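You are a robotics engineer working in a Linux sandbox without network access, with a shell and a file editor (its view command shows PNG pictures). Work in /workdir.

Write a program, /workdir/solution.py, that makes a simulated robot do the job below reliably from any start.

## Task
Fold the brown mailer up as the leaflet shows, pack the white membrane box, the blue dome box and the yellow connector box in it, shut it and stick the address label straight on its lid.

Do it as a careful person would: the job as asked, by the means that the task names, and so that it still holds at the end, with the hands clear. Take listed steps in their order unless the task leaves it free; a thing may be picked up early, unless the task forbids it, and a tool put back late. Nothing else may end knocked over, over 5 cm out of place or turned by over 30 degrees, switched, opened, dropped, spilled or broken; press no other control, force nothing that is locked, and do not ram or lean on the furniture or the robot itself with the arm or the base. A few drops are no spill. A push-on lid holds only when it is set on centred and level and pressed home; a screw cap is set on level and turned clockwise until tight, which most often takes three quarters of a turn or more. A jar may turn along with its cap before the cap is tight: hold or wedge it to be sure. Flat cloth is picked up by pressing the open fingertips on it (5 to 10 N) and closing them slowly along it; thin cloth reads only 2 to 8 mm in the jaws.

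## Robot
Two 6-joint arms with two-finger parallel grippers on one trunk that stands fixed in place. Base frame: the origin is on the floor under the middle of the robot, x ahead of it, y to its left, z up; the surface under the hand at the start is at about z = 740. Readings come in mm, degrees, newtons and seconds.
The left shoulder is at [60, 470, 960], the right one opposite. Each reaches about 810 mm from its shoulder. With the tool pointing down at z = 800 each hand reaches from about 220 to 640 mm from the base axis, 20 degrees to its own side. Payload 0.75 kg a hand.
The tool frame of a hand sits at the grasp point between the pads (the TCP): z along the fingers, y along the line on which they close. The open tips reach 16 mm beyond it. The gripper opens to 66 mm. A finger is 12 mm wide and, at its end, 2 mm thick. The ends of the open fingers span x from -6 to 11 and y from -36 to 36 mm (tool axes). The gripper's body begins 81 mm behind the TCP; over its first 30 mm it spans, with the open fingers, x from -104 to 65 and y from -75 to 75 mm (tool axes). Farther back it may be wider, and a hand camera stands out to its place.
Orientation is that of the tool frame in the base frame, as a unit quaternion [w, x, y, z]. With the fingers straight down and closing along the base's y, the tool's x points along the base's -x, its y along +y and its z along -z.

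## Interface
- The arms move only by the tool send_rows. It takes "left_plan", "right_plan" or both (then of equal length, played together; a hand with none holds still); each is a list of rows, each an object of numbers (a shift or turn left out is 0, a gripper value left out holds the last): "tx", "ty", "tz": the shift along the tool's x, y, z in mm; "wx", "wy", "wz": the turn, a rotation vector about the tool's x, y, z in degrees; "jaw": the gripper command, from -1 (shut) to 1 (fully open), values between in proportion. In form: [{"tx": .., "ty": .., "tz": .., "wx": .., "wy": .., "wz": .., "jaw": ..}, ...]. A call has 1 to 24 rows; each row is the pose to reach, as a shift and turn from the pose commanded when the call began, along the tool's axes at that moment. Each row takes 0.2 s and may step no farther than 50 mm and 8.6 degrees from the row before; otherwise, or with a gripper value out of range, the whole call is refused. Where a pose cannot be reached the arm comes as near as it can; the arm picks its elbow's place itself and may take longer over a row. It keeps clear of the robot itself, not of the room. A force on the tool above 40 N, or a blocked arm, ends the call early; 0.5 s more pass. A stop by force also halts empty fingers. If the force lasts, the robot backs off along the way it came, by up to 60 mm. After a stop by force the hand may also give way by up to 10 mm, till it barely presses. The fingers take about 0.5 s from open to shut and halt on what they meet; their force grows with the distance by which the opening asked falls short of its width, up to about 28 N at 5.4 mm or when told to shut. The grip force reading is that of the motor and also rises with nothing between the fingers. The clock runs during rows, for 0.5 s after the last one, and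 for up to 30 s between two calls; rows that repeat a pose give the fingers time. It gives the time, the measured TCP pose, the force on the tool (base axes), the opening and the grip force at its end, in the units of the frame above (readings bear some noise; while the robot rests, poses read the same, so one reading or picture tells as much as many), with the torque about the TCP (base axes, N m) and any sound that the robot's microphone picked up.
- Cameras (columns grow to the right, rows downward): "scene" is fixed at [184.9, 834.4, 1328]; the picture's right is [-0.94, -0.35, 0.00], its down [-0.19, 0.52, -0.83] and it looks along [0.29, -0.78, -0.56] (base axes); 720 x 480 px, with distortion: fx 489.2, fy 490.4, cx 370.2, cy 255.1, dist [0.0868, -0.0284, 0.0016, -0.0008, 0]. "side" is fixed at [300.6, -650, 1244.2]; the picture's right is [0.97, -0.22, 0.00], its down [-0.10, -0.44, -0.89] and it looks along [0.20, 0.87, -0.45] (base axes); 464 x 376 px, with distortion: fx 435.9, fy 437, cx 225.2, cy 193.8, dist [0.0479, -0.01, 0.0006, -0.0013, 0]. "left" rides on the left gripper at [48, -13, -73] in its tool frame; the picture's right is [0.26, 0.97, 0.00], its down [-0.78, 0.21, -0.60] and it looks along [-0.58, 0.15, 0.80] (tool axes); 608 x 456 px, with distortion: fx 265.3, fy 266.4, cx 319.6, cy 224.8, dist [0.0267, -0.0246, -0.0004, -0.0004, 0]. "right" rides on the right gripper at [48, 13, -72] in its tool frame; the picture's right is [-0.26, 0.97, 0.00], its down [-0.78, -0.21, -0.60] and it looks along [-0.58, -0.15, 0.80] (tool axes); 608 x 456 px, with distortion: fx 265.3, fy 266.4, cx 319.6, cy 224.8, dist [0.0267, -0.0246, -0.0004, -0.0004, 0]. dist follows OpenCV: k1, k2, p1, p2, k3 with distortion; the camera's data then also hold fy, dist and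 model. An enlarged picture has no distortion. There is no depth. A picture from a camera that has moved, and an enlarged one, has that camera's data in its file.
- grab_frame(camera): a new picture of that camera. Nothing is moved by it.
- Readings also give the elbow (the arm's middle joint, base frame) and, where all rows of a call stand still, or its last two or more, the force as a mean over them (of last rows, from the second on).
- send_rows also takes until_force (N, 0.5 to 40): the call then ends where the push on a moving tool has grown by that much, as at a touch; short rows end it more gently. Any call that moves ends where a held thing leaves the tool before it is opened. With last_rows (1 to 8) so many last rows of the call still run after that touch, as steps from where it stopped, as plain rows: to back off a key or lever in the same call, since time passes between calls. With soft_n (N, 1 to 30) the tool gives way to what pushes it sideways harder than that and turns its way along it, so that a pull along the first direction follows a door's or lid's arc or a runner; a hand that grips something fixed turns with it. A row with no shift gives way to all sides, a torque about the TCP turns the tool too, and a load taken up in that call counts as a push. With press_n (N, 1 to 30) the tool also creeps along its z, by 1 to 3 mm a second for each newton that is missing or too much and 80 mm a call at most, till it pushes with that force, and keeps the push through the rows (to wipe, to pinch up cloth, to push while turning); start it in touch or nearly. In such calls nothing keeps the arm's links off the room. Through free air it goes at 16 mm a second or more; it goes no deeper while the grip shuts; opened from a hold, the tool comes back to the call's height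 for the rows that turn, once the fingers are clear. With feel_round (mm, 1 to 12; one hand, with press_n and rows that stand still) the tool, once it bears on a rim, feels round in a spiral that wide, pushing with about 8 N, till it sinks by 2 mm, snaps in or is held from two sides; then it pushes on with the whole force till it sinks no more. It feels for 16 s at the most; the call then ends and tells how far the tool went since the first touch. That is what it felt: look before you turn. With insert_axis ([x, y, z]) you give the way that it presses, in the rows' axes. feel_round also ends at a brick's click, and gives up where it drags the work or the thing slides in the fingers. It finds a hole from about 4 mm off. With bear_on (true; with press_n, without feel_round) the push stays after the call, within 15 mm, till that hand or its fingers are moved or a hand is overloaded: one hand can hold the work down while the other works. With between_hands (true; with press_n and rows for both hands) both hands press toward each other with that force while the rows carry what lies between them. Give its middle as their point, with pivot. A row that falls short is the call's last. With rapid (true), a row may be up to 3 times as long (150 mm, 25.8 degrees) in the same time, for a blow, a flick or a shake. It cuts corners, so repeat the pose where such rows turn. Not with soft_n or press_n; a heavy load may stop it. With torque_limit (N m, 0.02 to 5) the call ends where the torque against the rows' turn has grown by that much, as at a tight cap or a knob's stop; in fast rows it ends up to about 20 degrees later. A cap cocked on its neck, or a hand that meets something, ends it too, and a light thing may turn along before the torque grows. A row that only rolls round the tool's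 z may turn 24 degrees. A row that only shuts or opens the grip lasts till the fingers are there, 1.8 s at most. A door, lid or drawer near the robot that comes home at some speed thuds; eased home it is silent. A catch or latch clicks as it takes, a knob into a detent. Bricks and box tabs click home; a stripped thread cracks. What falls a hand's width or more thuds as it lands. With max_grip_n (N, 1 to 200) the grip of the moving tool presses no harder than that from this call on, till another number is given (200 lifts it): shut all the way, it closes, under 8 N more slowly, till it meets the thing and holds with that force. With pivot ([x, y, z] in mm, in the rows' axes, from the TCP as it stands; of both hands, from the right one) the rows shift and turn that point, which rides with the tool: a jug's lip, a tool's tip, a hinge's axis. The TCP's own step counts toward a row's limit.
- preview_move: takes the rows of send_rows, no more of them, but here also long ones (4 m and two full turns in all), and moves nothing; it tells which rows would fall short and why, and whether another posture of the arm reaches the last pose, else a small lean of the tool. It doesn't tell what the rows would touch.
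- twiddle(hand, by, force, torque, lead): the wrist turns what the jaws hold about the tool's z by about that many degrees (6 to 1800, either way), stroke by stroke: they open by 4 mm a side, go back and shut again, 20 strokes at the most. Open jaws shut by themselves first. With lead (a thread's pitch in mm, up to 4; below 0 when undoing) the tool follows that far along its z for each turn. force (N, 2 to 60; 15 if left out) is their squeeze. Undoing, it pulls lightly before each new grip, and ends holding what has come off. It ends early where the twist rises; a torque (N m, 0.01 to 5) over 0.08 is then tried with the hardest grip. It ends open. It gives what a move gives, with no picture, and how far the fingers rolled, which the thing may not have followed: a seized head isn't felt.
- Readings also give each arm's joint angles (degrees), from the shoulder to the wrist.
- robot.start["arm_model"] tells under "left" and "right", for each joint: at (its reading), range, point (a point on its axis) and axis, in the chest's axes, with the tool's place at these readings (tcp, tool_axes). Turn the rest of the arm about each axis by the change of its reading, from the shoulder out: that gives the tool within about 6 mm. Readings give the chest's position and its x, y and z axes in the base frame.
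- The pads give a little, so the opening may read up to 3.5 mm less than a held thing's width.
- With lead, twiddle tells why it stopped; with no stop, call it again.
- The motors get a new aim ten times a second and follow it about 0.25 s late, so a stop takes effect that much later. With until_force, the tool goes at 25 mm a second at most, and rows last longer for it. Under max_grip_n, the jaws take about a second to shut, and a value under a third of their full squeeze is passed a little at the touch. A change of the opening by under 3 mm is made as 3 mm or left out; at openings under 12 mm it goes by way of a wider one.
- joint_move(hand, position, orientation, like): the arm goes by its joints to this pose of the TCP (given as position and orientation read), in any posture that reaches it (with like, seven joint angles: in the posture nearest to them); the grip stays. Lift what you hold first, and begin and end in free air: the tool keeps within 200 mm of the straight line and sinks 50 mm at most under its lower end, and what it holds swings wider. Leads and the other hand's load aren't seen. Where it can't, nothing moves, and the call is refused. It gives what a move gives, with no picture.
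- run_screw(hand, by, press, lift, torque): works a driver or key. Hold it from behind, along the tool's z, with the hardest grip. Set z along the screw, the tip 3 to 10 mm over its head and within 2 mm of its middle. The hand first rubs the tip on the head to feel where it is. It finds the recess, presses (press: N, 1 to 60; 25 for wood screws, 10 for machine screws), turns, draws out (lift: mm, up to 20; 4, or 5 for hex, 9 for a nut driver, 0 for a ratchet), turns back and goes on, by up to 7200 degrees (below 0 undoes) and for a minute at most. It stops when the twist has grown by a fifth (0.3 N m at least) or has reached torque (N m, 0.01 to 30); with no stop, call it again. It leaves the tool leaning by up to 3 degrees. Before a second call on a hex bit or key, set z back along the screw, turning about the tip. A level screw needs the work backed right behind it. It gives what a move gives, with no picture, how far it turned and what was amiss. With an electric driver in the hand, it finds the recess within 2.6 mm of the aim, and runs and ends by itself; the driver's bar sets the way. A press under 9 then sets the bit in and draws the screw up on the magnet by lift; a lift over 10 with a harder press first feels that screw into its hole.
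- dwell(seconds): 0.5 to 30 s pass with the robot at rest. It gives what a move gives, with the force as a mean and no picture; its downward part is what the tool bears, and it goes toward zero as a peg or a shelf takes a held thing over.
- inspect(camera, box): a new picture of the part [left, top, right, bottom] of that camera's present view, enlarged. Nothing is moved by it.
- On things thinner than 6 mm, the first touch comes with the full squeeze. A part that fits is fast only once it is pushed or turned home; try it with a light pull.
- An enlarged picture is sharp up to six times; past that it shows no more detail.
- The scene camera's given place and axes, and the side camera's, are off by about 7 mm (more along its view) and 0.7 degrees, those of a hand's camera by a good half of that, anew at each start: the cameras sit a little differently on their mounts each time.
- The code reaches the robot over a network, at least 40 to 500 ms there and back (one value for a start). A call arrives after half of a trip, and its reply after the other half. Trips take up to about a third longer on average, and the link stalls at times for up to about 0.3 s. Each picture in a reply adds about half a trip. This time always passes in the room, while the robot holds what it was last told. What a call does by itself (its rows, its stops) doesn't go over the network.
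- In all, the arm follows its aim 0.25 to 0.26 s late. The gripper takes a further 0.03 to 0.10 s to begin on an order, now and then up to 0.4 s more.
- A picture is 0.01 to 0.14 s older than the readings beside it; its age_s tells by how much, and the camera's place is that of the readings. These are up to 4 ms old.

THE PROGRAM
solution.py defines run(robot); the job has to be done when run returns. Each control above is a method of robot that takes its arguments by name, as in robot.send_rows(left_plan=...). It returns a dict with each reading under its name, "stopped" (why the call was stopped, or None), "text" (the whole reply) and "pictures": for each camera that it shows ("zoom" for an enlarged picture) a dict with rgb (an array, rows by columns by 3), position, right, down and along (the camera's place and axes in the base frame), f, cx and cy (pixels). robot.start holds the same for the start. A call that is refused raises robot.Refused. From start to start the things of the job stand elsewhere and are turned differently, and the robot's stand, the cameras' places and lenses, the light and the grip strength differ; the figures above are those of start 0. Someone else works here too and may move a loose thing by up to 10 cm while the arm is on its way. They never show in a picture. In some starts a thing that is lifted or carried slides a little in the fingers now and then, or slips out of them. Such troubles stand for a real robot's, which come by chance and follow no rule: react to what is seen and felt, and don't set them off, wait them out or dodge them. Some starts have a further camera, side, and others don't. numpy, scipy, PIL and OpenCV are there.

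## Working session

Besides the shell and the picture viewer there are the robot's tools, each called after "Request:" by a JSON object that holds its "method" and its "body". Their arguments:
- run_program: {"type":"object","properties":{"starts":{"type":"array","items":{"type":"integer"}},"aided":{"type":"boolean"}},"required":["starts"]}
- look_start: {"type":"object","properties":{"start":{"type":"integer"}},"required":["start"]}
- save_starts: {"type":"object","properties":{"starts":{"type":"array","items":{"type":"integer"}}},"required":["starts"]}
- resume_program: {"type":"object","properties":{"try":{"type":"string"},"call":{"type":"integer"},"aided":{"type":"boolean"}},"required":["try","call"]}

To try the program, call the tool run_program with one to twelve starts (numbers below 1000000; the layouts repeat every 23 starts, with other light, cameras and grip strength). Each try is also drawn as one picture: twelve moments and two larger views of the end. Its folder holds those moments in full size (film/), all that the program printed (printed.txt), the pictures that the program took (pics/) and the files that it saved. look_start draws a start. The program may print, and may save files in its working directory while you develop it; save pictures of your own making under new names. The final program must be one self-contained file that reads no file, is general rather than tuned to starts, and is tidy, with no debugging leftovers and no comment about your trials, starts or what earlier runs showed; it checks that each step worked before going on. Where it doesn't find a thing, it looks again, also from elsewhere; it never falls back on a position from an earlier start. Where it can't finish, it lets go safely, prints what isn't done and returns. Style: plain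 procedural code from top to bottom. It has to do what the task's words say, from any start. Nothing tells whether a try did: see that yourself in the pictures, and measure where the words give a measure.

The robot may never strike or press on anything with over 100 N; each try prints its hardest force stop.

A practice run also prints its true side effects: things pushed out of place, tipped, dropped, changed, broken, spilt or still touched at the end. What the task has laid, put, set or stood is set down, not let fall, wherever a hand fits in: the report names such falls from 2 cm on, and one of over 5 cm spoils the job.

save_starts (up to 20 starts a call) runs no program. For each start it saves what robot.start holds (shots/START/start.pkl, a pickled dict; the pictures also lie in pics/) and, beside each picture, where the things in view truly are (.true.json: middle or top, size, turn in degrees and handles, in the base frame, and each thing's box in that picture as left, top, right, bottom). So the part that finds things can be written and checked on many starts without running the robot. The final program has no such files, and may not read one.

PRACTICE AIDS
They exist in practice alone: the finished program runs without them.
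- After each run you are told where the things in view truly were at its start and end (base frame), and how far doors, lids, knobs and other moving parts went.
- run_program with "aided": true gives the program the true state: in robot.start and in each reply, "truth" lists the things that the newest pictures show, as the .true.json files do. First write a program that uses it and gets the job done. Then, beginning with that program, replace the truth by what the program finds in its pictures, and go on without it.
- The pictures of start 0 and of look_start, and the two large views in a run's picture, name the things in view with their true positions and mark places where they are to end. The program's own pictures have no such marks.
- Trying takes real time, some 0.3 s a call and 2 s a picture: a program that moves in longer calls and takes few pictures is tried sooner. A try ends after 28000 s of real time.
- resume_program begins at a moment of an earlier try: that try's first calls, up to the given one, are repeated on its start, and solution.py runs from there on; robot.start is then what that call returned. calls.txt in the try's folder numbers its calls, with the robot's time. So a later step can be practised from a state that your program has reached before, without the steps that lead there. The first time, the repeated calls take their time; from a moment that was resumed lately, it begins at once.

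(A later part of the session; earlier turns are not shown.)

```bash
cd /workdir && sed -n 520,930p src/3_job.py
```

```text
    move(LEFT, hand(120, 115, 215), hand(65, 115, 205), behind(70))
    move(LEFT, behind(78), behind(85), behind(91), speed=120)
    move(LEFT, hand(65, 70, 215), hand(150, 0, 215))
    move(RIGHT, pose(S['goal'][RIGHT][:3, 3], front_hold(RIGHT, 5, 1)[:3, :3]))
    S['angles'].update(back=89, front=89)


def lock_side(h):
    """Roll a side wall over the ears between the open fingers, then squeeze it and push its tab home."""
    def fork(outer, inner, k=1):
        d = np.subtract(outer, inner)
        middle = np.add(outer, inner) / 2
        return at(h, (middle[0], -8 * k, middle[1]), (-d[1] / norm(d), -.08 - .16 * k, d[0] / norm(d)), (d[0], 0, d[1]))

    def squeeze(height, width=10):
        return fork((95, height), (95 - width, height))

    creases = [f'{h} {name}' for name in ('outer', 'top', 'inner')]
    for _ in range(3):
        T = fork((183, 52), (173, 55), 0)
        move(h, up(T, 70), jaw=10, grip=200)
        look()
        T = fork((183, 52), (173, 55), 0)
        move(h, T, fork((148, 52), (138, 55), 0), speed=100)
        for outer, inner, k in (((148, 32), (102, 53), 0), ((118, 36), (72, 58), 0), ((96, 38), (58, 54), .2),
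                                ((96, 35), (63, 46), .6), ((96, 33), (70, 38), 1), ((96, 33), (77, 35), 1)):
            move(h, fork(outer, inner, k), jaw=norm(np.subtract(outer, inner)), push=force(-SIDE[h], 0, 0), speed=30, turn=25)
        move(h, squeeze(19, 27), jaw=27, speed=25)
        step(h, [squeeze(20, 22), squeeze(22, 17), squeeze(24, 13), squeeze(25), squeeze(26)], jaw=9, push=SLACK)
        stay(h, 3, jaw=0)
        step(h, [squeeze(z) for z in (26, 24, 22)], jaw=0, push=-24 * Z)
        step(h, [squeeze(z) for z in (21, 19.5, 18)], jaw=0, push=-27 * Z)
        step(h, [tip(h)] * 2, jaw=0, push=SLACK)
        stay(h, 1, jaw=40)
        S['angles'].update(dict.fromkeys(creases, 90))
        rise(h, 100, jaw=66)
        look(dict(zip(creases, (55, 50, 60))))
        if S['angles'][f'{h} outer'] > 78:
            return
    raise Trouble(f'the {h} side wall does not lock')


def clamp(h, y=-28):
    """Hold the mailer down by a locked side wall."""
    if S['holder'] == h:
        return
    swing(h, at(h, (100, y - 5, 125), (0, -.35, 1), X), jaw=36, grip=200)
    look()
    T = at(h, (90, y, 36), (0, -.35, 1), X)
    move(h, up(T, 45), T, speed=120)
    pinch(h, 'side wall')
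    stay(h, push=-15 * Z)
    S['holder'] = h


def unclamp(h):
    S['holder'] = None
    stay(h, 1, push=SLACK)
    stay(h, jaw=36)
    rise(h, 80)


def bring(h, x, y):
    """Move the clamped mailer to where the other hand can work on it."""
    stay(h, 1, push=SLACK)
    T, S[MAILER] = flat(x, y, -90) @ inv(S[MAILER]) @ S['goal'][h], flat(x, y, -90)
    move(h, T, speed=80)
    stay(h, 1, push=-15 * Z)


def left_side():
    steady_for(LEFT)
    right_walls()
    lock_side(LEFT)
    let_go(RIGHT)


def right_side():
    swing(RIGHT, at(RIGHT, (170, -20, 150), (.2, -.1, 1), X))
    clamp(LEFT, -20)
    bring(LEFT, 366, 103)
    lock_side(RIGHT)


# ---------------------------------------------------------------- the lid

def beside(h):
    return at(h, (150, 0, 170), (.2, 0, 1), -Y)


def fold_wing(h):
    """Twist a wing of the lid inward, then crimp it flat on the lid so that it springs back square."""
    name = f'{h} wing'

    def held(angle):
        return on(h, name, {**lid, name: angle}, (107, 155, 0), (.27, 1, 0))

    def crimp(x, inside, outside=12):
        return on(h, 'lid', lid, (x, 156, (inside - outside) / 2), (1, 1, 0))

    S['angles'].setdefault(name, 0)
    for _ in range(4):
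        swing(h, at(h, (70, -30, 180), (.2, -.15, 1), X), jaw=36)
        look({name: 0}, {name: 55})
        lid, angle = {key: S['angles'][key] for key in ('back', 'lid')}, S['angles'][name]
        if angle > 75:
            return
        swing(h, beside(h))
        if angle < 45:
            swing(h, back(held(angle), 50))
            move(h, held(angle), speed=100)
            stay(h, 3, jaw=0)
            move(h, *map(held, np.linspace(angle, 105, 5)[1:]))
            wait(2)
            move(h, held(80), held(58))
            stay(h, jaw=24)
            move(h, back(held(58), 45))
        S['angles'][name] = 91
        swing(h, back(crimp(125, 23), 30), jaw=35)
        move(h, crimp(125, 23))
        for x, inside, outside in ((85, 23, 12), (68, 21, 12), (60, 14, 8)):
            move(h, crimp(x, inside, outside), jaw=inside + outside, speed=40, push=force(-SIDE[h], 0, 0))
        step(h, [crimp(60, 5, 2)] * 4, jaw=4, push=SLACK)
        move(h, crimp(70, 23), jaw=35, speed=30)
        move(h, back(crimp(110, 23), 30))
    raise Trouble(f'the {name} does not stay folded')


def right_wing():
    clamp(LEFT, -20)
    fold_wing(RIGHT)
    swing(RIGHT, at(RIGHT, (130, -40, 150), (0, -.35, 1), X))
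    unclamp(LEFT)


def left_wing():
    swing(LEFT, at(LEFT, (150, -20, 170), (.2, -.15, 1), X))
    clamp(RIGHT)
    bring(RIGHT, 368, 60)
    fold_wing(LEFT)


def fold_tuck():
    """Fold the tuck flap forward while leaning the lid back, out of the way of the packing."""
    def held(lid, tuck, out=14):
        return on(LEFT, 'tuck', {'back': wall, 'lid': lid, 'tuck': tuck}, (40, 191 + out, 0), (.2, 1, 0))

    swing(LEFT, up(beside(LEFT), 70), jaw=44)
    clamp(RIGHT)
    bring(RIGHT, 364, 110)
    for _ in range(3):
        look({'lid': 0, 'tuck': 15})
        wall, lid, tuck = (S['angles'][name] for name in ('back', 'lid', 'tuck'))
        if lid < -25 and tuck > 45:
            unclamp(RIGHT)
            move(RIGHT, at(RIGHT, (220, -40, 150), (0, -.35, 1), X))
            return
        move(LEFT, held(lid, tuck / 2, 65), jaw=44)
        move(LEFT, held(lid, tuck / 2), speed=100)
        stay(LEFT, 3, jaw=0)
        S['angles'].update(lid=-36, tuck=60)
        move(LEFT, held(-14, 25), held(-30, 50), turn=40, speed=60, push=force(0, 1.5, -2))
        move(LEFT, held(-48, 80), held(-66, 110), turn=40, speed=60)
        wait(4)
        move(LEFT, held(-50, 85), held(-36, 60), push=SLACK)
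        stay(LEFT, jaw=30)
        move(LEFT, held(-36, 60, 70), up(beside(LEFT), 70))
    raise Trouble('the tuck flap does not stay folded')


def pack(name, x, z, jaw):
    """Set a box down in the mailer, x from its middle and at the height z."""
    def hand(x, y, z):
        return at(LEFT, (-x, y, z), Z, jaw)

    for _ in range(4):
        pick(name)
        rise(LEFT, 28)
        swing(LEFT, hand(-190, -10, 34))
        look()
        if holds(name):
            move(LEFT, hand(-180, -15, 80), hand(x, -15, 80), hand(x, 4, 66), speed=150)
        if holds(name):
            move(LEFT, hand(x, 4, z + 4.5), speed=50)
            stay(LEFT, 3, jaw=SHAPES[name]['width'] + 10)
            move(LEFT, hand(x, 4, 68), hand(x, -10, 85), speed=120)
        S['taken'].clear()
        packed = locate(name, [snap(LEFT)], TABLE + z, S[MAILER]) and inside(name)
        move(LEFT, hand(-200, -10, 90))
        if packed:
            return
        find(name, TABLE)
        if inside(name):
            return
    raise Trouble(f'the {name} does not get into the mailer')


def inside(name):
    return (abs(inv(S[MAILER]) @ S[name])[:2, 3] < (70, 35)).all()


def tuck_in():
    """Bend the tuck flap in between the fingers and carry the lid forward until the flap is behind the front wall.

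    The flap is bent no farther than need be: its spring is what keeps the lid shut.
    """
    def crimp(y, inside, outside, tilt):
        return on(LEFT, 'lid', lid, (35, y, inside), (.2, 1, tilt), Z, (inside + outside) / 2)

    def ridge(angle):
        angles = {'back': 90, 'lid': angle, 'tuck': 118}
        a = spot('lid', angles, (33, 191 - np.interp(angle, (-30, 40), (16, 28)), -1.5))
        d = spot('tuck', angles, (33, 217, -1.5)) - a
        return at(LEFT, a + d / 2, (.2, unit(d)[2], -unit(d)[1]), d), norm(d)

    swing(LEFT, up(beside(LEFT), 60), grip=200)
    clamp(RIGHT)
    look()
    lid = {name: S['angles'][name] for name in ('back', 'lid')}
    move(LEFT, back(crimp(228, 8, 28, .55), 25), crimp(228, 8, 28, .55), jaw=36)
    for y, inside, outside, tilt in ((211, 20, 18, .45), (194, 25, 18, .3), (179, 25, 16, .2)):
        move(LEFT, crimp(y, inside, outside, tilt), jaw=inside + outside, speed=40, push=force(0, -1, -2))
    for angle in (-20, 0):
        T, width = ridge(angle)
        move(LEFT, T, jaw=width, speed=30, push=-4 * Z)
    unclamp(RIGHT)
    move(RIGHT, at(RIGHT, (190, -40, 150), (0, -.35, 1), X))
    S['angles'].update(lid=75, tuck=95)
    for part in ((15, 30), (45, 58), (66, 72)):
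        move(LEFT, *[ridge(angle)[0] for angle in part], speed=40, turn=35, push=-2 * Z)
    move(LEFT, on_lid(74, 25, 33), jaw=33, speed=30, turn=30)
    move(LEFT, on_lid(77, 8), jaw=36, speed=30, turn=30)


def on_lid(angle, tilt=0, width=36):
    p = spot('lid', {'back': 90, 'lid': angle}, (30, 163, -1.5))
    return at(LEFT, p, (.1, -sin(tilt), cos(tilt)), -Y, -width / 2)


def check_lid():
    swing(LEFT, at(LEFT, (220, 0, 90), (.4, 0, 1), -Y), jaw=66)
    look({'lid': 55}, {'lid': 75})
    if S['angles']['lid'] < 82:
        raise Trouble('the lid springs open')


def shut():
    if S['angles']['lid'] < 10:
        tuck_in()
    elif S['angles']['lid'] > 64:
        swing(LEFT, up(on_lid(70), 60), on_lid(70), jaw=36)
    else:
        raise Trouble('the tuck flap has missed the front wall')
    move(LEFT, on_lid(82), on_lid(91), speed=30, turn=30)
    stay(LEFT, 3, push=-18 * Z)
    S['angles'].update(lid=90, tuck=90)
    wait(3)
    lift_off(LEFT)
    check_lid()


# ---------------------------------------------------------------- the label

def nip(slope):
    """The right hand's pose on the free corner of a label; the steeper, the farther it keeps from the trunk."""
    body = toward(.7 * slope - 30) * cos(slope) + Z * sin(slope)
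    return tool(RIGHT, (27, -13.5, .3), body, Z) @ pose(R=rot(z=-6))


def take_label():
    """Peel the label off its feeder, and give the hand's pose in the label's frame."""
    swing(RIGHT, overhead(RIGHT), jaw=66)
    swing(RIGHT, vantage(RIGHT, S[LABEL][:3, 3], 0, 60, 190))
    if not locate(LABEL, [snap(RIGHT)], FEEDER, S[LABEL]):
        find(LABEL, FEEDER)
    swing(RIGHT, up(S[LABEL] @ nip(50), 90), jaw=26, grip=200)
    for slope in (22, 32, 40, 48, 56):
        above, before, there, lifted, free = (S[LABEL] @ pose(p) @ nip(slope) for p in (
            (20, -4, 40), (20, -4, slope / 4), (0, 0, 0), (-3, -4, 15), (-10, -10, 55)))
        if possible(RIGHT, [pose((-6, 0, -5)) @ T for T in (above, before, there, free)]):
            break
    move(RIGHT, above, before)
    move(RIGHT, there, speed=40)
    step(RIGHT, [up(there, z) for z in (1, 2, 4, 4)], jaw=0)
    S['taken'][RIGHT] = up(there, 4)
    move(RIGHT, lifted, speed=20)
    move(RIGHT, free, speed=30)
    rise(RIGHT, 40)
    return tool(RIGHT, nip(slope)[:3, 3], nip(slope)[:3, 2] * (-1, -1, 0), Z)


def on_label(x, y):
    return at(LEFT, (-22 - x, y, 52), Z, -X)


def lay_label():
    """Set the label's far end on the lid, lower the rest, and hold it down while the right hand lets go."""
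    def holder(slope, z=0):
        return S[MAILER] @ pose((22 - 38, 0, 51 + z), rot(y=-slope)) @ pose((38, 0, 0)) @ grip

    grip = take_label()
    swing(RIGHT, holder(24, 85))
    swing(LEFT, at(LEFT, (90, 0, 150), (.45, 0, 1), -X), jaw=66)
    look()
    move(RIGHT, holder(24, 24))
    found = fit([snap(LEFT)], LABEL, tip(RIGHT) @ inv(grip), {}, (8, 8, 2, 4, 6, 15), {}, (30, 20, 12, 6, 4, 3))
    if found['share'] < .6:
        raise Trouble('the label is not in the hand')
    grip = inv(found['pose']) @ tip(RIGHT)
    move(RIGHT, holder(28, 10), speed=40, turn=30)
    move(RIGHT, *[pose(holder(slope)[:3, 3], holder(28)[:3, :3]) for slope in (28, 20, 12, 5)], speed=20)
    bear(LEFT, on_label(-18, 0), 7, 20)
    S['taken'].clear()
    T, away = up(S['goal'][RIGHT], 4), S['goal'][RIGHT][:3, 2] * (-1, -1, 0)
    move(RIGHT, T, jaw=12, speed=10)
    move(RIGHT, pose(28 * away) @ T, speed=20)
    move(RIGHT, pose(100 * away + 50 * Z) @ T)
    lift_off(LEFT)


def press_label():
    """Press the label's corners down, and see that it lies straight and the lid is still shut."""
    for y in (12, -12):
        bear(LEFT, on_label(0, y), 8, 52)
        lift_off(LEFT)
    check_lid()
    if not (locate(LABEL, [snap(LEFT)], TABLE + 51, S[MAILER]) and inside(LABEL)):
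        raise Trouble('the label is not on the lid')
    if abs(wrap(heading(S[LABEL][:, 0]) - heading(S[MAILER][:, 0]), 180)) > 5:
        raise Trouble('the label is askew')


# ---------------------------------------------------------------- the job

STEPS = [('find the things', take_stock),
         ('make room', clear_table),
         ('lay the blank ready', lay_ready),
         ('raise its edges', raise_edges),
         ('fold the back wall up', back_wall),
         ('fold the front wall up and the right ears in', fold_ears, RIGHT),
         ('crease the right side', crease_side, RIGHT),
         ('fold the left ears in', fold_ears, LEFT),
         ('crease the left side', crease_side, LEFT),
         ('lock the left side', left_side),
         ('lock the right side', right_side),
         ('fold the right wing', right_wing),
         ('fold the left wing', left_wing),
         ('fold the tuck flap', fold_tuck),
         ('pack the blue box', pack, BLUE, -24, 3, X),
         ('pack the yellow box', pack, YELLOW, 26, 3, X),
         ('pack the white box', pack, WHITE, 0, 19, -Y),
         ('shut the lid', shut),
         ('lay the label on the lid', lay_label),
         ('press it on', press_label)]


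def begin(robot):
    S.clear()
    S.update(robot=robot, reply=robot.start, adrift=set(HANDS), command={}, grey={}, angles={},
             holder=None, taken={})
    for key, size in (('offset', 6), ('mount', 6), ('bloom', 1), ('way', 6), ('push', 3)):
        S[key] = {h: np.zeros(size) for h in HANDS}
    S['goal'] = {h: tip(h) for h in HANDS}
    S['camera'] = {h: inv(tip(h)) @ stated(robot.start['pictures'][h]) for h in HANDS}


def stand_clear():
    """Put back what is carried, let go of the mailer and lift both hands away."""
    for h in sorted(HANDS, key=lambda h: h == S['holder']):
        with suppress(Trouble):
            if h in S['taken']:
                rise(h, max(S['taken'][h][2, 3] + 90 - S['goal'][h][2, 3], 0))
                swing(h, up(S['taken'][h], 90))
                move(h, S['taken'][h], speed=60)
        with suppress(Trouble):
            stay(h, 1, push=SLACK)
            move(h, back(S['goal'][h], 5), jaw=opening(h) + 20, speed=10, grip=200)
            move(h, back(S['goal'][h], 50), speed=100)
            rise(h, max(TABLE + 230 - S['goal'][h][2, 3], 0))
        with suppress(Trouble):
            swing(h, overhead(h, 330, 330), jaw=66)
    S.update(holder=None, taken={})


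def carry_out(do, arguments):
    """Do a step, starting it afresh after trouble; give the trouble that remains, if any."""
    for attempt in range(3):
        try:
            if attempt and do is not take_stock:
                look_afresh()
            return do(*arguments)
        except Trouble as error:
            trouble = error
            stand_clear()
    return trouble


def run(robot):
    begin(robot)
    for number, (_, do, *arguments) in enumerate(STEPS):
        trouble = carry_out(do, arguments)
        if trouble:
            print(f'Gave up: {trouble}. Not done:', ', '.join(what for what, *_ in STEPS[number:]))
            return
    stand_clear()
```

```bash
cd /workdir && cat src/2_sight.py
```

```text
# ---------------------------------------------------------------- the things

def mirrored(outline):
    return [(-x, y) for x, y in outline[::-1]]


def mailer_panels():
    """Each panel's parent, a point on its crease, the crease's axis and its outline in the flat blank."""
    middle = {
        'base': (None, 0, [(93.2, -48.5), (93.2, 48.5)]),
        'front': ('base', -48.5, [(2, -86.5), (8, -90), (11, -97.5), (89.8, -97.5), (89.8, -48.5)]),
        'back': ('base', 48.5, [(89.8, 48.5), (89.8, 97.5)]),
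        'lid': ('back', 97.5, [(82, 97.5), (82, 191)]),
        'tuck': ('lid', 191, [(77, 191), (77, 211), (76, 217), (72, 225), (64, 231), (57, 232.6)])}
    sides = {
        'front ear': ('front', 89.8, [(89.8, -95.5), (108.5, -94.5), (133.5, -79.5), (133.5, -55.5),
                                      (130, -51), (89.8, -51)]),
        'back ear': ('back', 89.8, [(89.8, 51), (130, 51), (133.5, 55.5), (133.5, 78.5), (108.5, 94), (89.8, 95)]),
        'wing': ('lid', 82, [(82, 100), (88, 101), (94, 104), (103, 112), (113, 126), (121, 139.5),
                             (121, 169.5), (82, 183.5)]),
        'outer': ('base', 93.2, [(93.2, -49.7), (142.2, -49.7), (142.2, 49.7), (93.2, 49.7)]),
        'top': ('outer', 142.2, [(142.2, -45.7), (149, -45.7), (149, 45.7), (142.2, 45.7)]),
        'inner': ('top', 149, [(149, -45.7), (195, -42.7), (195, -10), (198, -8), (198, 8), (195, 10),
                               (195, 42.7), (149, 45.7)])}
    panels = {name: (parent, (0, y, 1.5), (np.sign(y), 0), half + mirrored(half))
              for name, (parent, y, half) in middle.items()}
    for (name, (parent, x, outline)), h in itertools.product(sides.items(), HANDS):
        panels[f'{h} {name}'] = (parent if parent in middle else f'{h} {parent}', (SIDE[h] * x, 0, 1.5),
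                                 (0, -SIDE[h]), outline if h == RIGHT else mirrored(outline))
    return panels


def shape(panels, thickness, colour, gap):
    """A model: its panels, and points along their rims with the way out and the panel's number."""
    rim = []
    for number, (_, _, _, outline) in enumerate(panels.values()):
        for a, b in zip(np.array(outline, float), np.roll(outline, -1, 0)):
            n = max(round(norm(b - a) / gap), 1)
            dx, dy = unit(b - a)
            rim += [(*(a + (b - a) * (k + .5) / n), 0, dy, -dx, 0, number) for k in range(n)]
    rim = np.array(rim)
    return dict(panels=panels, thickness=thickness, colour=colour,
                rim=rim[:, :3], out=rim[:, 3:6], part=rim[:, 6].astype(int))


def block(length, width, height, colour):
    half = [(length / 2, -width / 2), (length / 2, width / 2)]
    return dict(shape({'base': (None, None, None, half + mirrored(half))}, height, colour, 2.5),
                length=length, width=width)


MAILER, LABEL = 'mailer', 'label'
BLUE, YELLOW, WHITE = BOXES = ('blue box', 'yellow box', 'white box')
SHAPES = {MAILER: shape(mailer_panels(), 3, 'brown', 5), LABEL: block(76, 44, .3, 'white'),
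          BLUE: block(62, 36, 16, 'blue'), YELLOW: block(56, 30, 16, 'yellow'), WHITE: block(100, 56, 16, 'white')}


def frames(angles, name=MAILER):
    """The frame of each panel with the creases folded by these angles."""
    found = {}
    for panel, (parent, point, axis, _) in SHAPES[name]['panels'].items():
        found[panel] = np.eye(4)
        if parent:
            R = rot(*np.multiply(axis, angles.get(panel, 0)))
            found[panel] = found[parent] @ pose(point - R @ point, R)
    return found


# ---------------------------------------------------------------- sight

def corners(*sides):
    return np.array(list(itertools.product(*sides)), float)


FINGER = np.r_[corners((-4, 13), (-3, 5), (20,)), corners((-22, 31), (-1, 30), (-45, -72))]
GRIPPER = [corners((-30, 30), (-80, 80), (-72, -100)), corners((-120, -35), (-28, 28), (-90, -140)),
           corners((-42, 35), (-35, 35), (-96, -235))]
PLAY = .7  # pixels by which the play in the joints shifts a view
CELL = 4  # of the map of the table
MAP = np.stack(np.meshgrid(np.arange(120, 780, CELL), np.arange(-520, 600, CELL)), -1).astype(float)


def eye(view):
    """The pose of the camera that took a view."""
    h = view['hand']
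    return forward(h, view['joints'] + S['offset'][h]) @ S['camera'][h] @ nudged(S['mount'][h])


def nudged(x):
    return pose(x[:3], rot(*x[3:6]))


def pixels(view, points):
    """Where points, given in the camera's frame, show in a view."""
    depth = np.maximum(points[..., 2:], 1)
    return np.clip(points[..., :2] / depth * view['focus'] + view['centre'], -9999, 9999)


def sample(image, at, outside=0):
    at = at.astype(np.float32)
    return cv2.remap(image, at[..., 0], at[..., 1], cv2.INTER_LINEAR, borderValue=outside).reshape(at.shape[:-1])


def cover(view, solids):
    """The pixels that convex solids cover, given by their corners in the camera's frame."""
    mask = np.zeros(view['log'].shape[:2], np.float32)
    for points in solids:
        near = points[:, 2] < 8
        if near.all():
            continue
        a, b = points[near][:, None], points[~near][None]
        cuts = a + (b - a) * (8 - a[..., 2:]) / (b - a)[..., 2:]
        shown = pixels(view, np.r_[points[~near], cuts.reshape(-1, 3)])
        cv2.fillConvexPoly(mask, cv2.convexHull(np.int32(shown * 16)), 1, shift=4)
    return mask


def stated(shot):
    """The pose that a picture gives for its camera."""
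    return pose(shot['position'], Rotation.from_matrix(np.c_[shot['right'], shot['down'], shot['along']]).as_matrix())


def snap(h):
    """A view from a hand's camera, with the pixels that the robot itself hides."""
    shot = S['robot'].grab_frame(camera=h)['pictures'][h]
    focus, centre = (shot['f'], shot.get('fy', shot['f'])), (shot['cx'], shot['cy'])
    K = np.array([[focus[0], 0, centre[0]], [0, focus[1], centre[1]], [0, 0, 1]])
    rgb = cv2.undistort(np.float32(shot['rgb']), K, np.array(shot.get('dist', np.zeros(5)), float))
    view = dict(hand=h, joints=inverse(h, stated(shot) @ inv(S['camera'][h]), joints(h)),
                focus=focus, centre=centre, log=np.log(cv2.GaussianBlur(rgb, (0, 0), .7) + 10))
    solids = []
    for g in HANDS:
        upper, fore, tcp = (inv(eye(view)) @ T for T in links(g, joints(g) + S['offset'][g]))
        solids += [apply(tcp, (FINGER + (0, opening(g) / 2, 0)) * (1, s, 1)) for s in (-1, 1)]
        if g == LEFT and g in S['taken']:
            solids.append(apply(tcp, corners((-50, 58), (-opening(g) / 2, opening(g) / 2), (3, 22))))
        if g != h:
            solids += [apply(tcp, part) for part in GRIPPER + [corners((20, 72), (-28, 28), (-66, -100))]]
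            solids += [apply(fore, corners((-40, 340), (-40, 40), (-30, 30))),
                       apply(upper, corners((-40, 90), (-45, 45), (-130, 330)))]
    view['hidden'] = cover(view, solids)
    view['hidden'][:4] = view['hidden'][-4:] = view['hidden'][:, :4] = view['hidden'][:, -4:] = 1
    return view


def tint(view, colour):
    """For each pixel, above 0 where it has the colour and about -1 on the bare table."""
    if colour not in view:
        r, g, b = np.moveaxis(view['log'] - S['grey'][view['hand']], -1, 0)
        warm, green, light = r - b, g - (r + b) / 2, (r + g + b) / 3
        if colour == 'brown':
            score = np.minimum(warm, .75) / .3 - 1 - 12 * np.maximum(green - .16, 0)
        elif colour == 'yellow':
            score = np.minimum(green / .15, warm / .42) - 1
        elif colour == 'blue':
            score = np.minimum(b - g, g - r) / .11 - 1
        elif colour == 'white':
            score = light / .2 - 1 - 10 * np.maximum(np.hypot(warm - .1, 2 * green) - .2, 0)
            score = cv2.morphologyEx(score, cv2.MORPH_CLOSE, np.ones((5, 5)))  # closes the print
        else:
            grey = np.maximum(np.hypot(warm, 2 * green) / .18, abs(light) / .4)
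            mat = np.maximum(np.hypot(warm + .42, 2 * green - .52) / .25, abs(light + .2) / .4)
            score = 1 - np.minimum(grey, mat)
        view[colour] = np.clip(score, -1.2, 1.5).astype(np.float32)
    return view[colour]


def chart(views, image_of, z):
    """A map of the level z: the mean of what the views show there, and 0 where none does."""
    total, count = 0, 0
    for view in views:
        at = pixels(view, apply(inv(eye(view)), np.dstack([MAP, np.full(MAP.shape[:2], z)])))
        seen = sample(view['hidden'], at, 1) == 0
        total, count = total + seen * sample(image_of(view), at), count + seen
    return np.float32(total / np.maximum(count, 1))


def balance(view):
    """Learn how the bare table looks in a camera."""
    shades = np.dstack([chart([view], lambda v: v['log'][..., k].copy(), TABLE) for k in range(3)])
    shades = shades[(abs(MAP - (450, 0)) < (160, 420)).all(-1)]
    shades = shades[(shades.min(1) > 3.9) & (np.ptp(shades, axis=1) < .33)]
    if len(shades) < 200:
        raise Trouble('the table is not in view')
    S['grey'][view['hand']] = np.median(shades, 0)


def around(T, radius):
    return norm(MAP - T[:2, 3], axis=-1) < radius


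def search(views, name, z, cells, yaws):
    """The pose, of those given, at which a thing's outline best matches the views, and how well (up to 1)."""
    model = SHAPES[name]
    image = chart(views, lambda view: np.clip(2 * tint(view, model['colour']), -1, 1), z + model['thickness'])
    outlines = [np.array(panel[3], float) for panel in model['panels'].values()]
    size = int(max(norm(o, axis=1).max() for o in outlines) / CELL) + 4
    best = (None, -99)
    for yaw in yaws:
        inside = np.zeros((2 * size + 1,) * 2, np.float32)
        for outline in outlines:
            cv2.fillPoly(inside, [np.int32((outline @ rot(z=yaw)[:2, :2].T / CELL + size) * 16)], 1, shift=4)
        ring = cv2.dilate(inside, np.ones((5, 5))) - inside
        score = cv2.filter2D(image, -1, inside / inside.sum() - ring / ring.sum(), borderType=cv2.BORDER_CONSTANT)
        _, top, _, (i, j) = cv2.minMaxLoc(np.where(cells, score / 2, -9))
        if top > best[1]:
            best = (flat(*MAP[j, i], yaw, z), top)
    return best


def match(view, name, T, angles, leeway):
    """Pair the points of a thing's silhouette with the nearest edges of its colour in a view.

    Gives the points, their panels, the edges' pixels and normals, and how many points were in view.
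    """
    model = SHAPES[name]
    placed = inv(eye(view)) @ T @ np.array(list(frames(angles, name).values()))
    mask = cover(view, [apply(F, [(x, y, z) for x, y in panel[3] for z in (0, model['thickness'])])
                        for F, panel in zip(placed, model['panels'].values())])
    F, points = placed[model['part']], model['rim'].copy()
    to_eye = inv(placed)[model['part'], :3, 3] - points
    points[:, 2] = model['thickness'] * ((to_eye[:, 2] > 0) != ((to_eye * model['out']).sum(1) > 0))
    there = np.einsum('nij,nj->ni', F[:, :3, :3], points) + F[:, :3, 3]
    at = pixels(view, there)
    along = pixels(view, there + np.einsum('nij,nj->ni', F[:, :3, :3], np.cross((0, 0, .1), model['out']))) - at
    normal = along[:, ::-1] * (-1, 1) * np.sign(to_eye[:, 2:]) / (norm(along, axis=1, keepdims=True) + 1e-9)
    probes = at[:, None] + np.array([-3, 2, 4])[:, None] * normal[:, None]
    shown = (there[:, 2] > 20) & ~sample(view['hidden'], probes, 1).any(1) & (sample(mask, probes)[:, 1:] < .5).all(1)
    if name == WHITE:  # its sides are as grey as the table
        shown &= points[:, 2] > 0
    steps = np.arange(-leeway - 2, leeway + 2.1, .5)
    rays = at[:, None] + steps[:, None] * normal[:, None]
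    shade = np.where(sample(view['hidden'], rays, 1) > 0, np.nan, sample(tint(view, model['colour']), rays))
    drop = np.nan_to_num((shade[:, :-6] - shade[:, 6:]) * (shade[:, :-6] > -.3) * (shade[:, 6:] < .3))
    steps = steps[3:-3]
    peak = (np.minimum(drop, 1.2) + .1 * drop - .5 * abs(steps) / leeway).argmax(1)
    drop *= abs(steps - steps[peak][:, None]) < 4
    weight = np.maximum(drop - .6 * drop.max(1, keepdims=True), 0)
    edge = at + normal * (weight @ steps / (weight.sum(1) + 1e-9))[:, None]
    good = shown & (drop.max(1) > .7)
    return points[good], model['part'][good], edge[good], normal[good], shown.sum()


def misses(view, pairs, placed, shift=0):
    """By how many pixels paired points miss their edges, with the panels in these frames."""
    points, part, edge, normal, _ = pairs
    F = (inv(eye(view)) @ placed)[part]
    at = pixels(view, np.einsum('nij,nj->ni', F[:, :3, :3], points) + F[:, :3, 3])
    return ((at + shift - edge) * normal).sum(1) + S['bloom'][view['hand']]


def improve(miss_of, x, spread, scale):
    """A robust Gauss-Newton step on numbers expected within their spread of 0, and the doubt left in each."""
    miss = miss_of(x)
    J = np.array([miss_of(x + d) - miss for d in np.diag(spread) / 1000]).T * 1000
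    change = np.zeros(len(x))
    for _ in range(6):
        weight = 1 / (scale ** 2 + (miss + J @ change) ** 2)
        doubt = inv(J.T * weight @ J + np.eye(len(x)))
        change = -doubt @ (J.T * weight @ miss + x / spread)
    return x + change * spread, np.sqrt(np.diag(doubt)) * spread


def fit(views, name, T, angles, spread, loose, leeways=(24, 16, 10, 6, 4, 3)):
    """Refine a thing's pose, and the angles of its loose creases, from its silhouette in the views."""
    spread = np.r_[spread, list(loose.values()), [PLAY] * 2 * len(views)]
    x = np.zeros(len(spread))

    def state(x):
        return T @ nudged(x), {**angles, **{n: angles.get(n, 0) + d for n, d in zip(loose, x[6:])}}

    def miss_of(x):
        there, folded = state(x)
        placed = there @ np.array(list(frames(folded, name).values()))
        shifts = x[6 + len(loose):].reshape(-1, 2)
        return np.concatenate([misses(view, p, placed, shift) for view, p, shift in zip(views, pairs, shifts)])

    for leeway in leeways:
        pairs = [match(view, name, *state(x), leeway) for view in views]
        x, doubt = improve(miss_of, x, spread, leeway / 4)
    hits = (abs(miss_of(x)) < 2).sum()
    return dict(pose=state(x)[0], angles=state(x)[1], pairs=pairs, hits=hits,
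                share=hits / (sum(p[4] for p in pairs) + 1), doubt=dict(zip([*'xyzuvw', *loose], doubt)))


# ---------------------------------------------------------------- calibration

PIVOT = pose((0, 37, 0))  # the middle of the flat blank


def vantage(h, target, bearing, distance, height):
    """A pose within reach from which a hand's camera looks at a point, past the fingers."""
    inward = unit((SHOULDER[h] - target) * (1, 1, 0))
    bearing += heading(inward)
    level = pose(R=rot(z=bearing) @ rot(x=180))
    aim = (level @ S['camera'][h])[:3, :3] @ (0, -sin(12), cos(12))
    for pull in range(0, 500, 20):
        place = distance * toward(bearing) + pull * inward + (0, 0, height)
        axis = np.cross(aim, -unit(place))
        R = rot(*unit(axis) * np.degrees(np.arcsin(norm(axis)))) @ level[:3, :3]
        T = pose(target + place - R @ S['camera'][h][:3, 3], R)
        if norm(reach(h, T)) < 560:
            break
    return T


def overhead(h, x=290, y=230, turn=0):
    return pose((x, -SIDE[h] * y, 1050), rot(z=SIDE[h] * turn) @ rot(y=180))


def survey(attempt=0):
    """Views of the whole table, from other places at each attempt."""
    views = []
    for x, y, turn in ((410, 380, 0), (430, 160, 45), (280, 230, 0)):
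        for h in sorted(HANDS, key=lambda h: SIDE[h] * S['goal'][h][1, 3]):
            swing(h, overhead(h, x - 10 * attempt, y + 40 * attempt, turn + 12 * attempt), jaw=66)
        views += [snap(h) for h in HANDS]
    return views


def blank_in(view):
    """The flat blank as a single view shows it, free in all six ways."""
    T, _ = search([view], MAILER, TABLE, around(S[MAILER], 70), heading(S[MAILER][:, 0]) + np.arange(-18, 19, 6))
    return fit([view], MAILER, T, {}, (30, 30, 15, 4, 4, 8), {}, (30, 24, 16, 10, 6, 4, 3, 3))


def finger_ends(view, inset=0):
    """Where the near corners of the open fingers' ends should show in a view."""
    h = view['hand']
    ends = corners((4.7 - inset,), (-33.3 - inset, 33.3 + inset), (-inset,))
    return pixels(view, apply(inv(S['camera'][h] @ nudged(S['mount'][h])), ends))


def finger_pixels(views):
    """Where those corners show in a hand's views: the fingers are all that is dark in every one."""
    found = []
    light = np.exp(np.percentile([view['log'][..., 1] for view in views], 70, axis=0)).astype(np.float32)
    for end, root in zip(finger_ends(views[0]), finger_ends(views[0], 4)):
        patch = end + np.stack(np.meshgrid(*[np.arange(-26, 26, .25)] * 2), -1)
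        shade = sample(light, patch)
        dark = patch[shade < np.mean(np.percentile(shade, (3, 70)))]
        found.append(dark[np.argmax(dark @ (end - root))])
    return np.array(found)


def adjust(views):
    """Find the offsets of the joints and the cameras with which all views of the blank agree; tell whether they do."""
    def miss_of(x):
        for h, part in zip(HANDS, (x[:13], x[13:26])):
            S['offset'][h], S['mount'][h], S['bloom'][h] = np.split(part, (6, 12))
        S[MAILER] = start @ flat(*x[26:], 0)
        placed = np.array([S[MAILER]] * len(SHAPES[MAILER]['panels']))
        return np.concatenate([misses(view, pairs, placed) for view, pairs in seen] +
                              [np.repeat(finger_ends(view) - ends, 40) for view, ends in fingers])

    fingers = [(own[0], finger_pixels(own)) for h in HANDS for own in [[v for v in views if v['hand'] == h]]]
    seen = [(view, found['pairs'][0]) for view, found in zip(views, map(blank_in, views))
            if found['share'] > .7 and found['hits'] > 40]
    if min(sum(view['hand'] == h for view, _ in seen) for h in HANDS) < 5:
        return False
    spread = np.r_[[1, .6, .6, 2, 2, 3, 3, 3, 5, .4, .4, .4, 1] * 2, 40, 40, 8]
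    start, x = S[MAILER], np.zeros(len(spread))
    for scale in (30, 10, 3, 2, 2):
        x, _ = improve(miss_of, x, spread, scale)
    return np.mean(abs(miss_of(x)) < 3) > .9


def calibrate():
    """Find the blank and look at it from all sides with both hands."""
    for attempt in range(4):
        views = survey(attempt)
        for view in views[-2:]:
            balance(view)
        S[MAILER], score = search(views, MAILER, TABLE, True, range(0, 360, 6))
        if score < .3:
            continue
        for h in HANDS:
            for place in ((0, 200, 330), (70, 140, 205), (130, 20, 280), (0, 0, 230),
                          (-130, 20, 280), (-70, 140, 205), (0, 220, 200)):
                swing(h, vantage(h, (S[MAILER] @ PIVOT)[:3, 3], *place))
                views.append(snap(h))
            swing(h, overhead(h))
        if adjust(views):
            return views
    raise Trouble('the views of the mailer do not agree')


# ---------------------------------------------------------------- keeping track

def level(T, z):
    return flat(*T[:2, 3], heading(T[:, 0]), z)


def locate(name, views, z, near=None):
    """Find a box or the label at a level; tell whether it is there."""
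    cells = MAP[..., 1] < -60 if name == LABEL else ~around(S[LABEL], 100)
    T, score = search(views, name, z, cells if near is None else around(near, 130), range(-180, 0, 4))
    found = fit(views, name, T, {}, (10, 10, .5, .3, .3, 8), {}, (10, 6, 4, 3))
    if score < .4 or found['share'] < .4 or found['hits'] < 20:
        return False
    S[name] = level(found['pose'], z)
    return True


def find(name, z):
    if not any(locate(name, survey(attempt), z) for attempt in range(3)):
        raise Trouble(f'the {name} is nowhere to be seen')


def track(views, guesses):
    """Update the mailer's pose and creases from the views; each guess names creases that may stand otherwise."""
    def attempt(T, guess, leeways=(24, 16, 10, 6, 4, 3)):
        found = fit(views, MAILER, T, {**S['angles'], **guess}, (20, 20, .5, .3, .3, 6), loose, leeways)
        return dict(found, score=found['share'] * (found['hits'] > 30) - .02 * bool(guess))

    def best(attempts):
        return max(attempts, key=lambda found: found['score'])

    loose = {name: 25 if any(name in guess for guess in guesses) else 5 for name in S['angles']}
    found = best(attempt(S[MAILER], guess) for guess in ({}, *guesses))
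    if found['score'] < .65:
        shifts = corners((-70, 0, 70), (-70, 0, 70), (-12, 12))
        moved = best(attempt(S[MAILER] @ flat(*shift, 0), {}, (50, 40, 30, 20, 10, 5)) for shift in shifts)
        found = best(attempt(level(moved['pose'], TABLE), guess) for guess in ({}, *guesses))
    if found['score'] < .65:
        return False
    S[MAILER], S['angles'] = level(found['pose'], TABLE), found['angles']
    return True


def look(*guesses):
    """See where the mailer lies and how far its creases are folded."""
    if not track([snap(h) for h in HANDS], guesses):
        raise Trouble('the mailer is not where it should be')


def look_afresh():
    """Find the mailer from high above, however its creases may stand."""
    guesses = [{name: angle} for name in S['angles'] for angle in (0, 45, 90)]
    for bearing in (0, 25, -25):
        for h in HANDS:
            swing(h, vantage(h, S[MAILER][:3, 3], SIDE[h] * (25 + bearing), 250, 380), jaw=66)
        views = [snap(h) for h in HANDS]
        if track(views, guesses) and track(views, guesses):
            return
    raise Trouble('the mailer is nowhere to be seen')
```

```bash
cd /workdir && cat dev/batch.py dev/make.sh dev/s.sh dev/o.sh; cat dev/dry2.py
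```

```text
import sys
sys.path.insert(0,'/workdir/dev')
from harness import *
def run(robot):
    H['limit']=850
    go(robot)
cd /workdir; python3 - <<'P'
import glob
open('main.py','w').write('\n\n\n'.join(open(f).read().strip('\n') for f in sorted(glob.glob('src/[0-9]*.py')))+'\n')
P
# summary of the last (or given) run: troubles, lost looks, last step
cd /workdir; n=${1:-$(ls runs | tail -1 | cut -d_ -f1)}; for d in runs/${n}_*; do echo "## ${d#runs/} $(grep '^==' $d/out.txt | tail -1 | cut -c4-) / $(tail -1 $d/out.txt)"; grep -E "TROUBLE|LOST|FAIL|GAVE" $d/out.txt | cut -c1-150 | head -${2:-7}; done
# tail of out.txt of the last run's tries: o.sh [lines] [grep -v pattern]
cd /workdir; n=$(ls runs | tail -1 | cut -d_ -f1); for d in runs/${n}_*; do echo "## $d"; grep -Ev "${2:-take_stock.* ok |approach.* ok |park.* ok |draw.*LOOK}" $d/out.txt | cut -c1-170 | tail -${1:-40}; done
"dry run of main.py on a perfect robot: clearances and limits only.  usage: dry2.py starts first last"
import sys,os,pickle,re,traceback
sys.path[:0]=['/workdir/dev','/workdir']; os.chdir('/workdir/tmp')
import geo,truths,main
from main import *
SEEN={}
class Fake:
    Refused=OSError
    def __init__(self,s):
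        self.s=s; self.start=pickle.load(open(f'/workdir/shots/{s}/start.pkl','rb')); self.on=False
        self.q={h:np.delete(self.start[h+'_joint angles'],2) for h in HANDS}; self.c={h:links(h,self.q[h])[2] for h in HANDS}; self.w={h:66 for h in HANDS}; self.t=0
    def rep(self):
        r={'t':self.t,'stopped':None,'text':''}
        for h in HANDS:
            T=links(h,self.q[h])[2]; r[h+'_joint angles']=list(np.insert(self.q[h],2,0)); r[h+'_position']=T[:3,3]; r[h+'_orientation']=geo.quat(T[:3,:3]); r[h+'_gripper_width']=max(self.w[h],2.5); r[h+'_contact_force']=[0,0,0]; r[h+'_grip_force']=20
        return r
    def check(self,W):
        ln=tuple(f'{f.name}:{f.lineno}' for f in traceback.extract_stack() if 'main.py' in f.filename and f.name not in('play','step','move','swing','stay','rise'))[-2:]
        bad=[f'{w[0]} {w[2]}-{w[3]} {w[1]:.0f}' for w in W.values() if w[1]<(14 if w[2]=="joint" else 22 if w[3]=="platform" else 8)]
        key=lambda b:(ln,re.sub(r'\[.*','',b) if 'joint' in b else b.rsplit(' ',1)[0]); val=lambda b:float(b.split()[-1])
        bad=[b for b in bad if val(b)<SEEN.get(key(b),99)-5]; SEEN.update({key(b):val(b) for b in bad})
        if bad: print(self.s,'>'.join(ln),*[re.sub(r'\.? +',' ',b) for b in bad],sep=' | ')
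    def joint_move(self,hand,position,orientation,**k):
        self.c[hand]=geo.read({'h_position':position,'h_orientation':orientation},'h'); self.q[hand]=inverse(hand,self.c[hand]@TIP,self.q[hand]); self.t+=1; return self.rep()
    def send_rows(self,**k):
        Hs=[h for h in HANDS if h+'_plan' in k]; c0=dict(self.c); W={}; n=len(k[Hs[0]+'_plan'])
        for i in range(n):
            for h in Hs:
                r=k[h+'_plan'][i]; self.c[h]=c0[h]@pose([r['tx'],r['ty'],r['tz']],rot(r['wx'],r['wy'],r['wz']))
                q=inverse(h,self.c[h]@TIP,self.q[h]); q=q+sag(h,q)-give(h,q,S['push'][h]); self.q[h]=np.clip(self.q[h],q-FRICTION,q+FRICTION)
                if 'jaw' in r: self.w[h]=33*(r['jaw']+1)
            if self.on and (n-1-i)%2==0:
              for j,w in enumerate(geo.report(self.q,self.w,{**geo.card(S[MAILER],S['angles']),**self.extra})):
                if j not in W or w[1]<W[j][1]: W[j]=w
        self.check(W); self.t+=.2*n+.8; return self.rep()
    def dwell(self,seconds): self.t+=seconds; return self.rep()
def locate(name,views,z,near=None):
    if near is not None: S[name]=near
    return True
main.locate=locate; main.look=lambda *a,**k:None; main.snap=lambda h:None; main.holds=lambda n:True
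_prise=main.prise
def look(*g,**k):
    if traceback.extract_stack()[-2].name=='prise': n=list(g[0])[0]; S['angles'][n]+=18 if S['angles'][n]<33 else 0
main.look=look
main.fit=lambda v,n,T,*a:dict(share=1,pose=T)
main.possible=lambda h,G:min(geo.report({h:inverse(h,T)},{h:26})[0][1] for T in G)>12
FEED=geo.hull(geo.box((-60,60),(0,119),(-75,0)),40)
for s in eval(sys.argv[1]):
    f=Fake(s); begin(f); T=truths.truth(s)
    for n,m in {'brown mailer':MAILER,'white membrane box':WHITE,'blue dome box':BLUE,'yellow connector box':YELLOW,'address label':LABEL}.items(): S[m]=flat(*T[n]['centre'][:2],T[n]['yaw'],815 if m==LABEL else 740)
    S['bare']=(abs(MAP-(480,30))<(230,490)).all(-1); f.extra={'feeder':(FEED,S[LABEL])}
    for i,(what,do,*a) in enumerate(STEPS[:int(sys.argv[3])]):
        if i==0: continue
        f.on=i>=int(sys.argv[2]); do(*a)
        if i==1 and f.on: print(s,'parked',[S[n][:2,3].round().tolist() for n in BOXES])
    print(s,'time',round(f.t))
```

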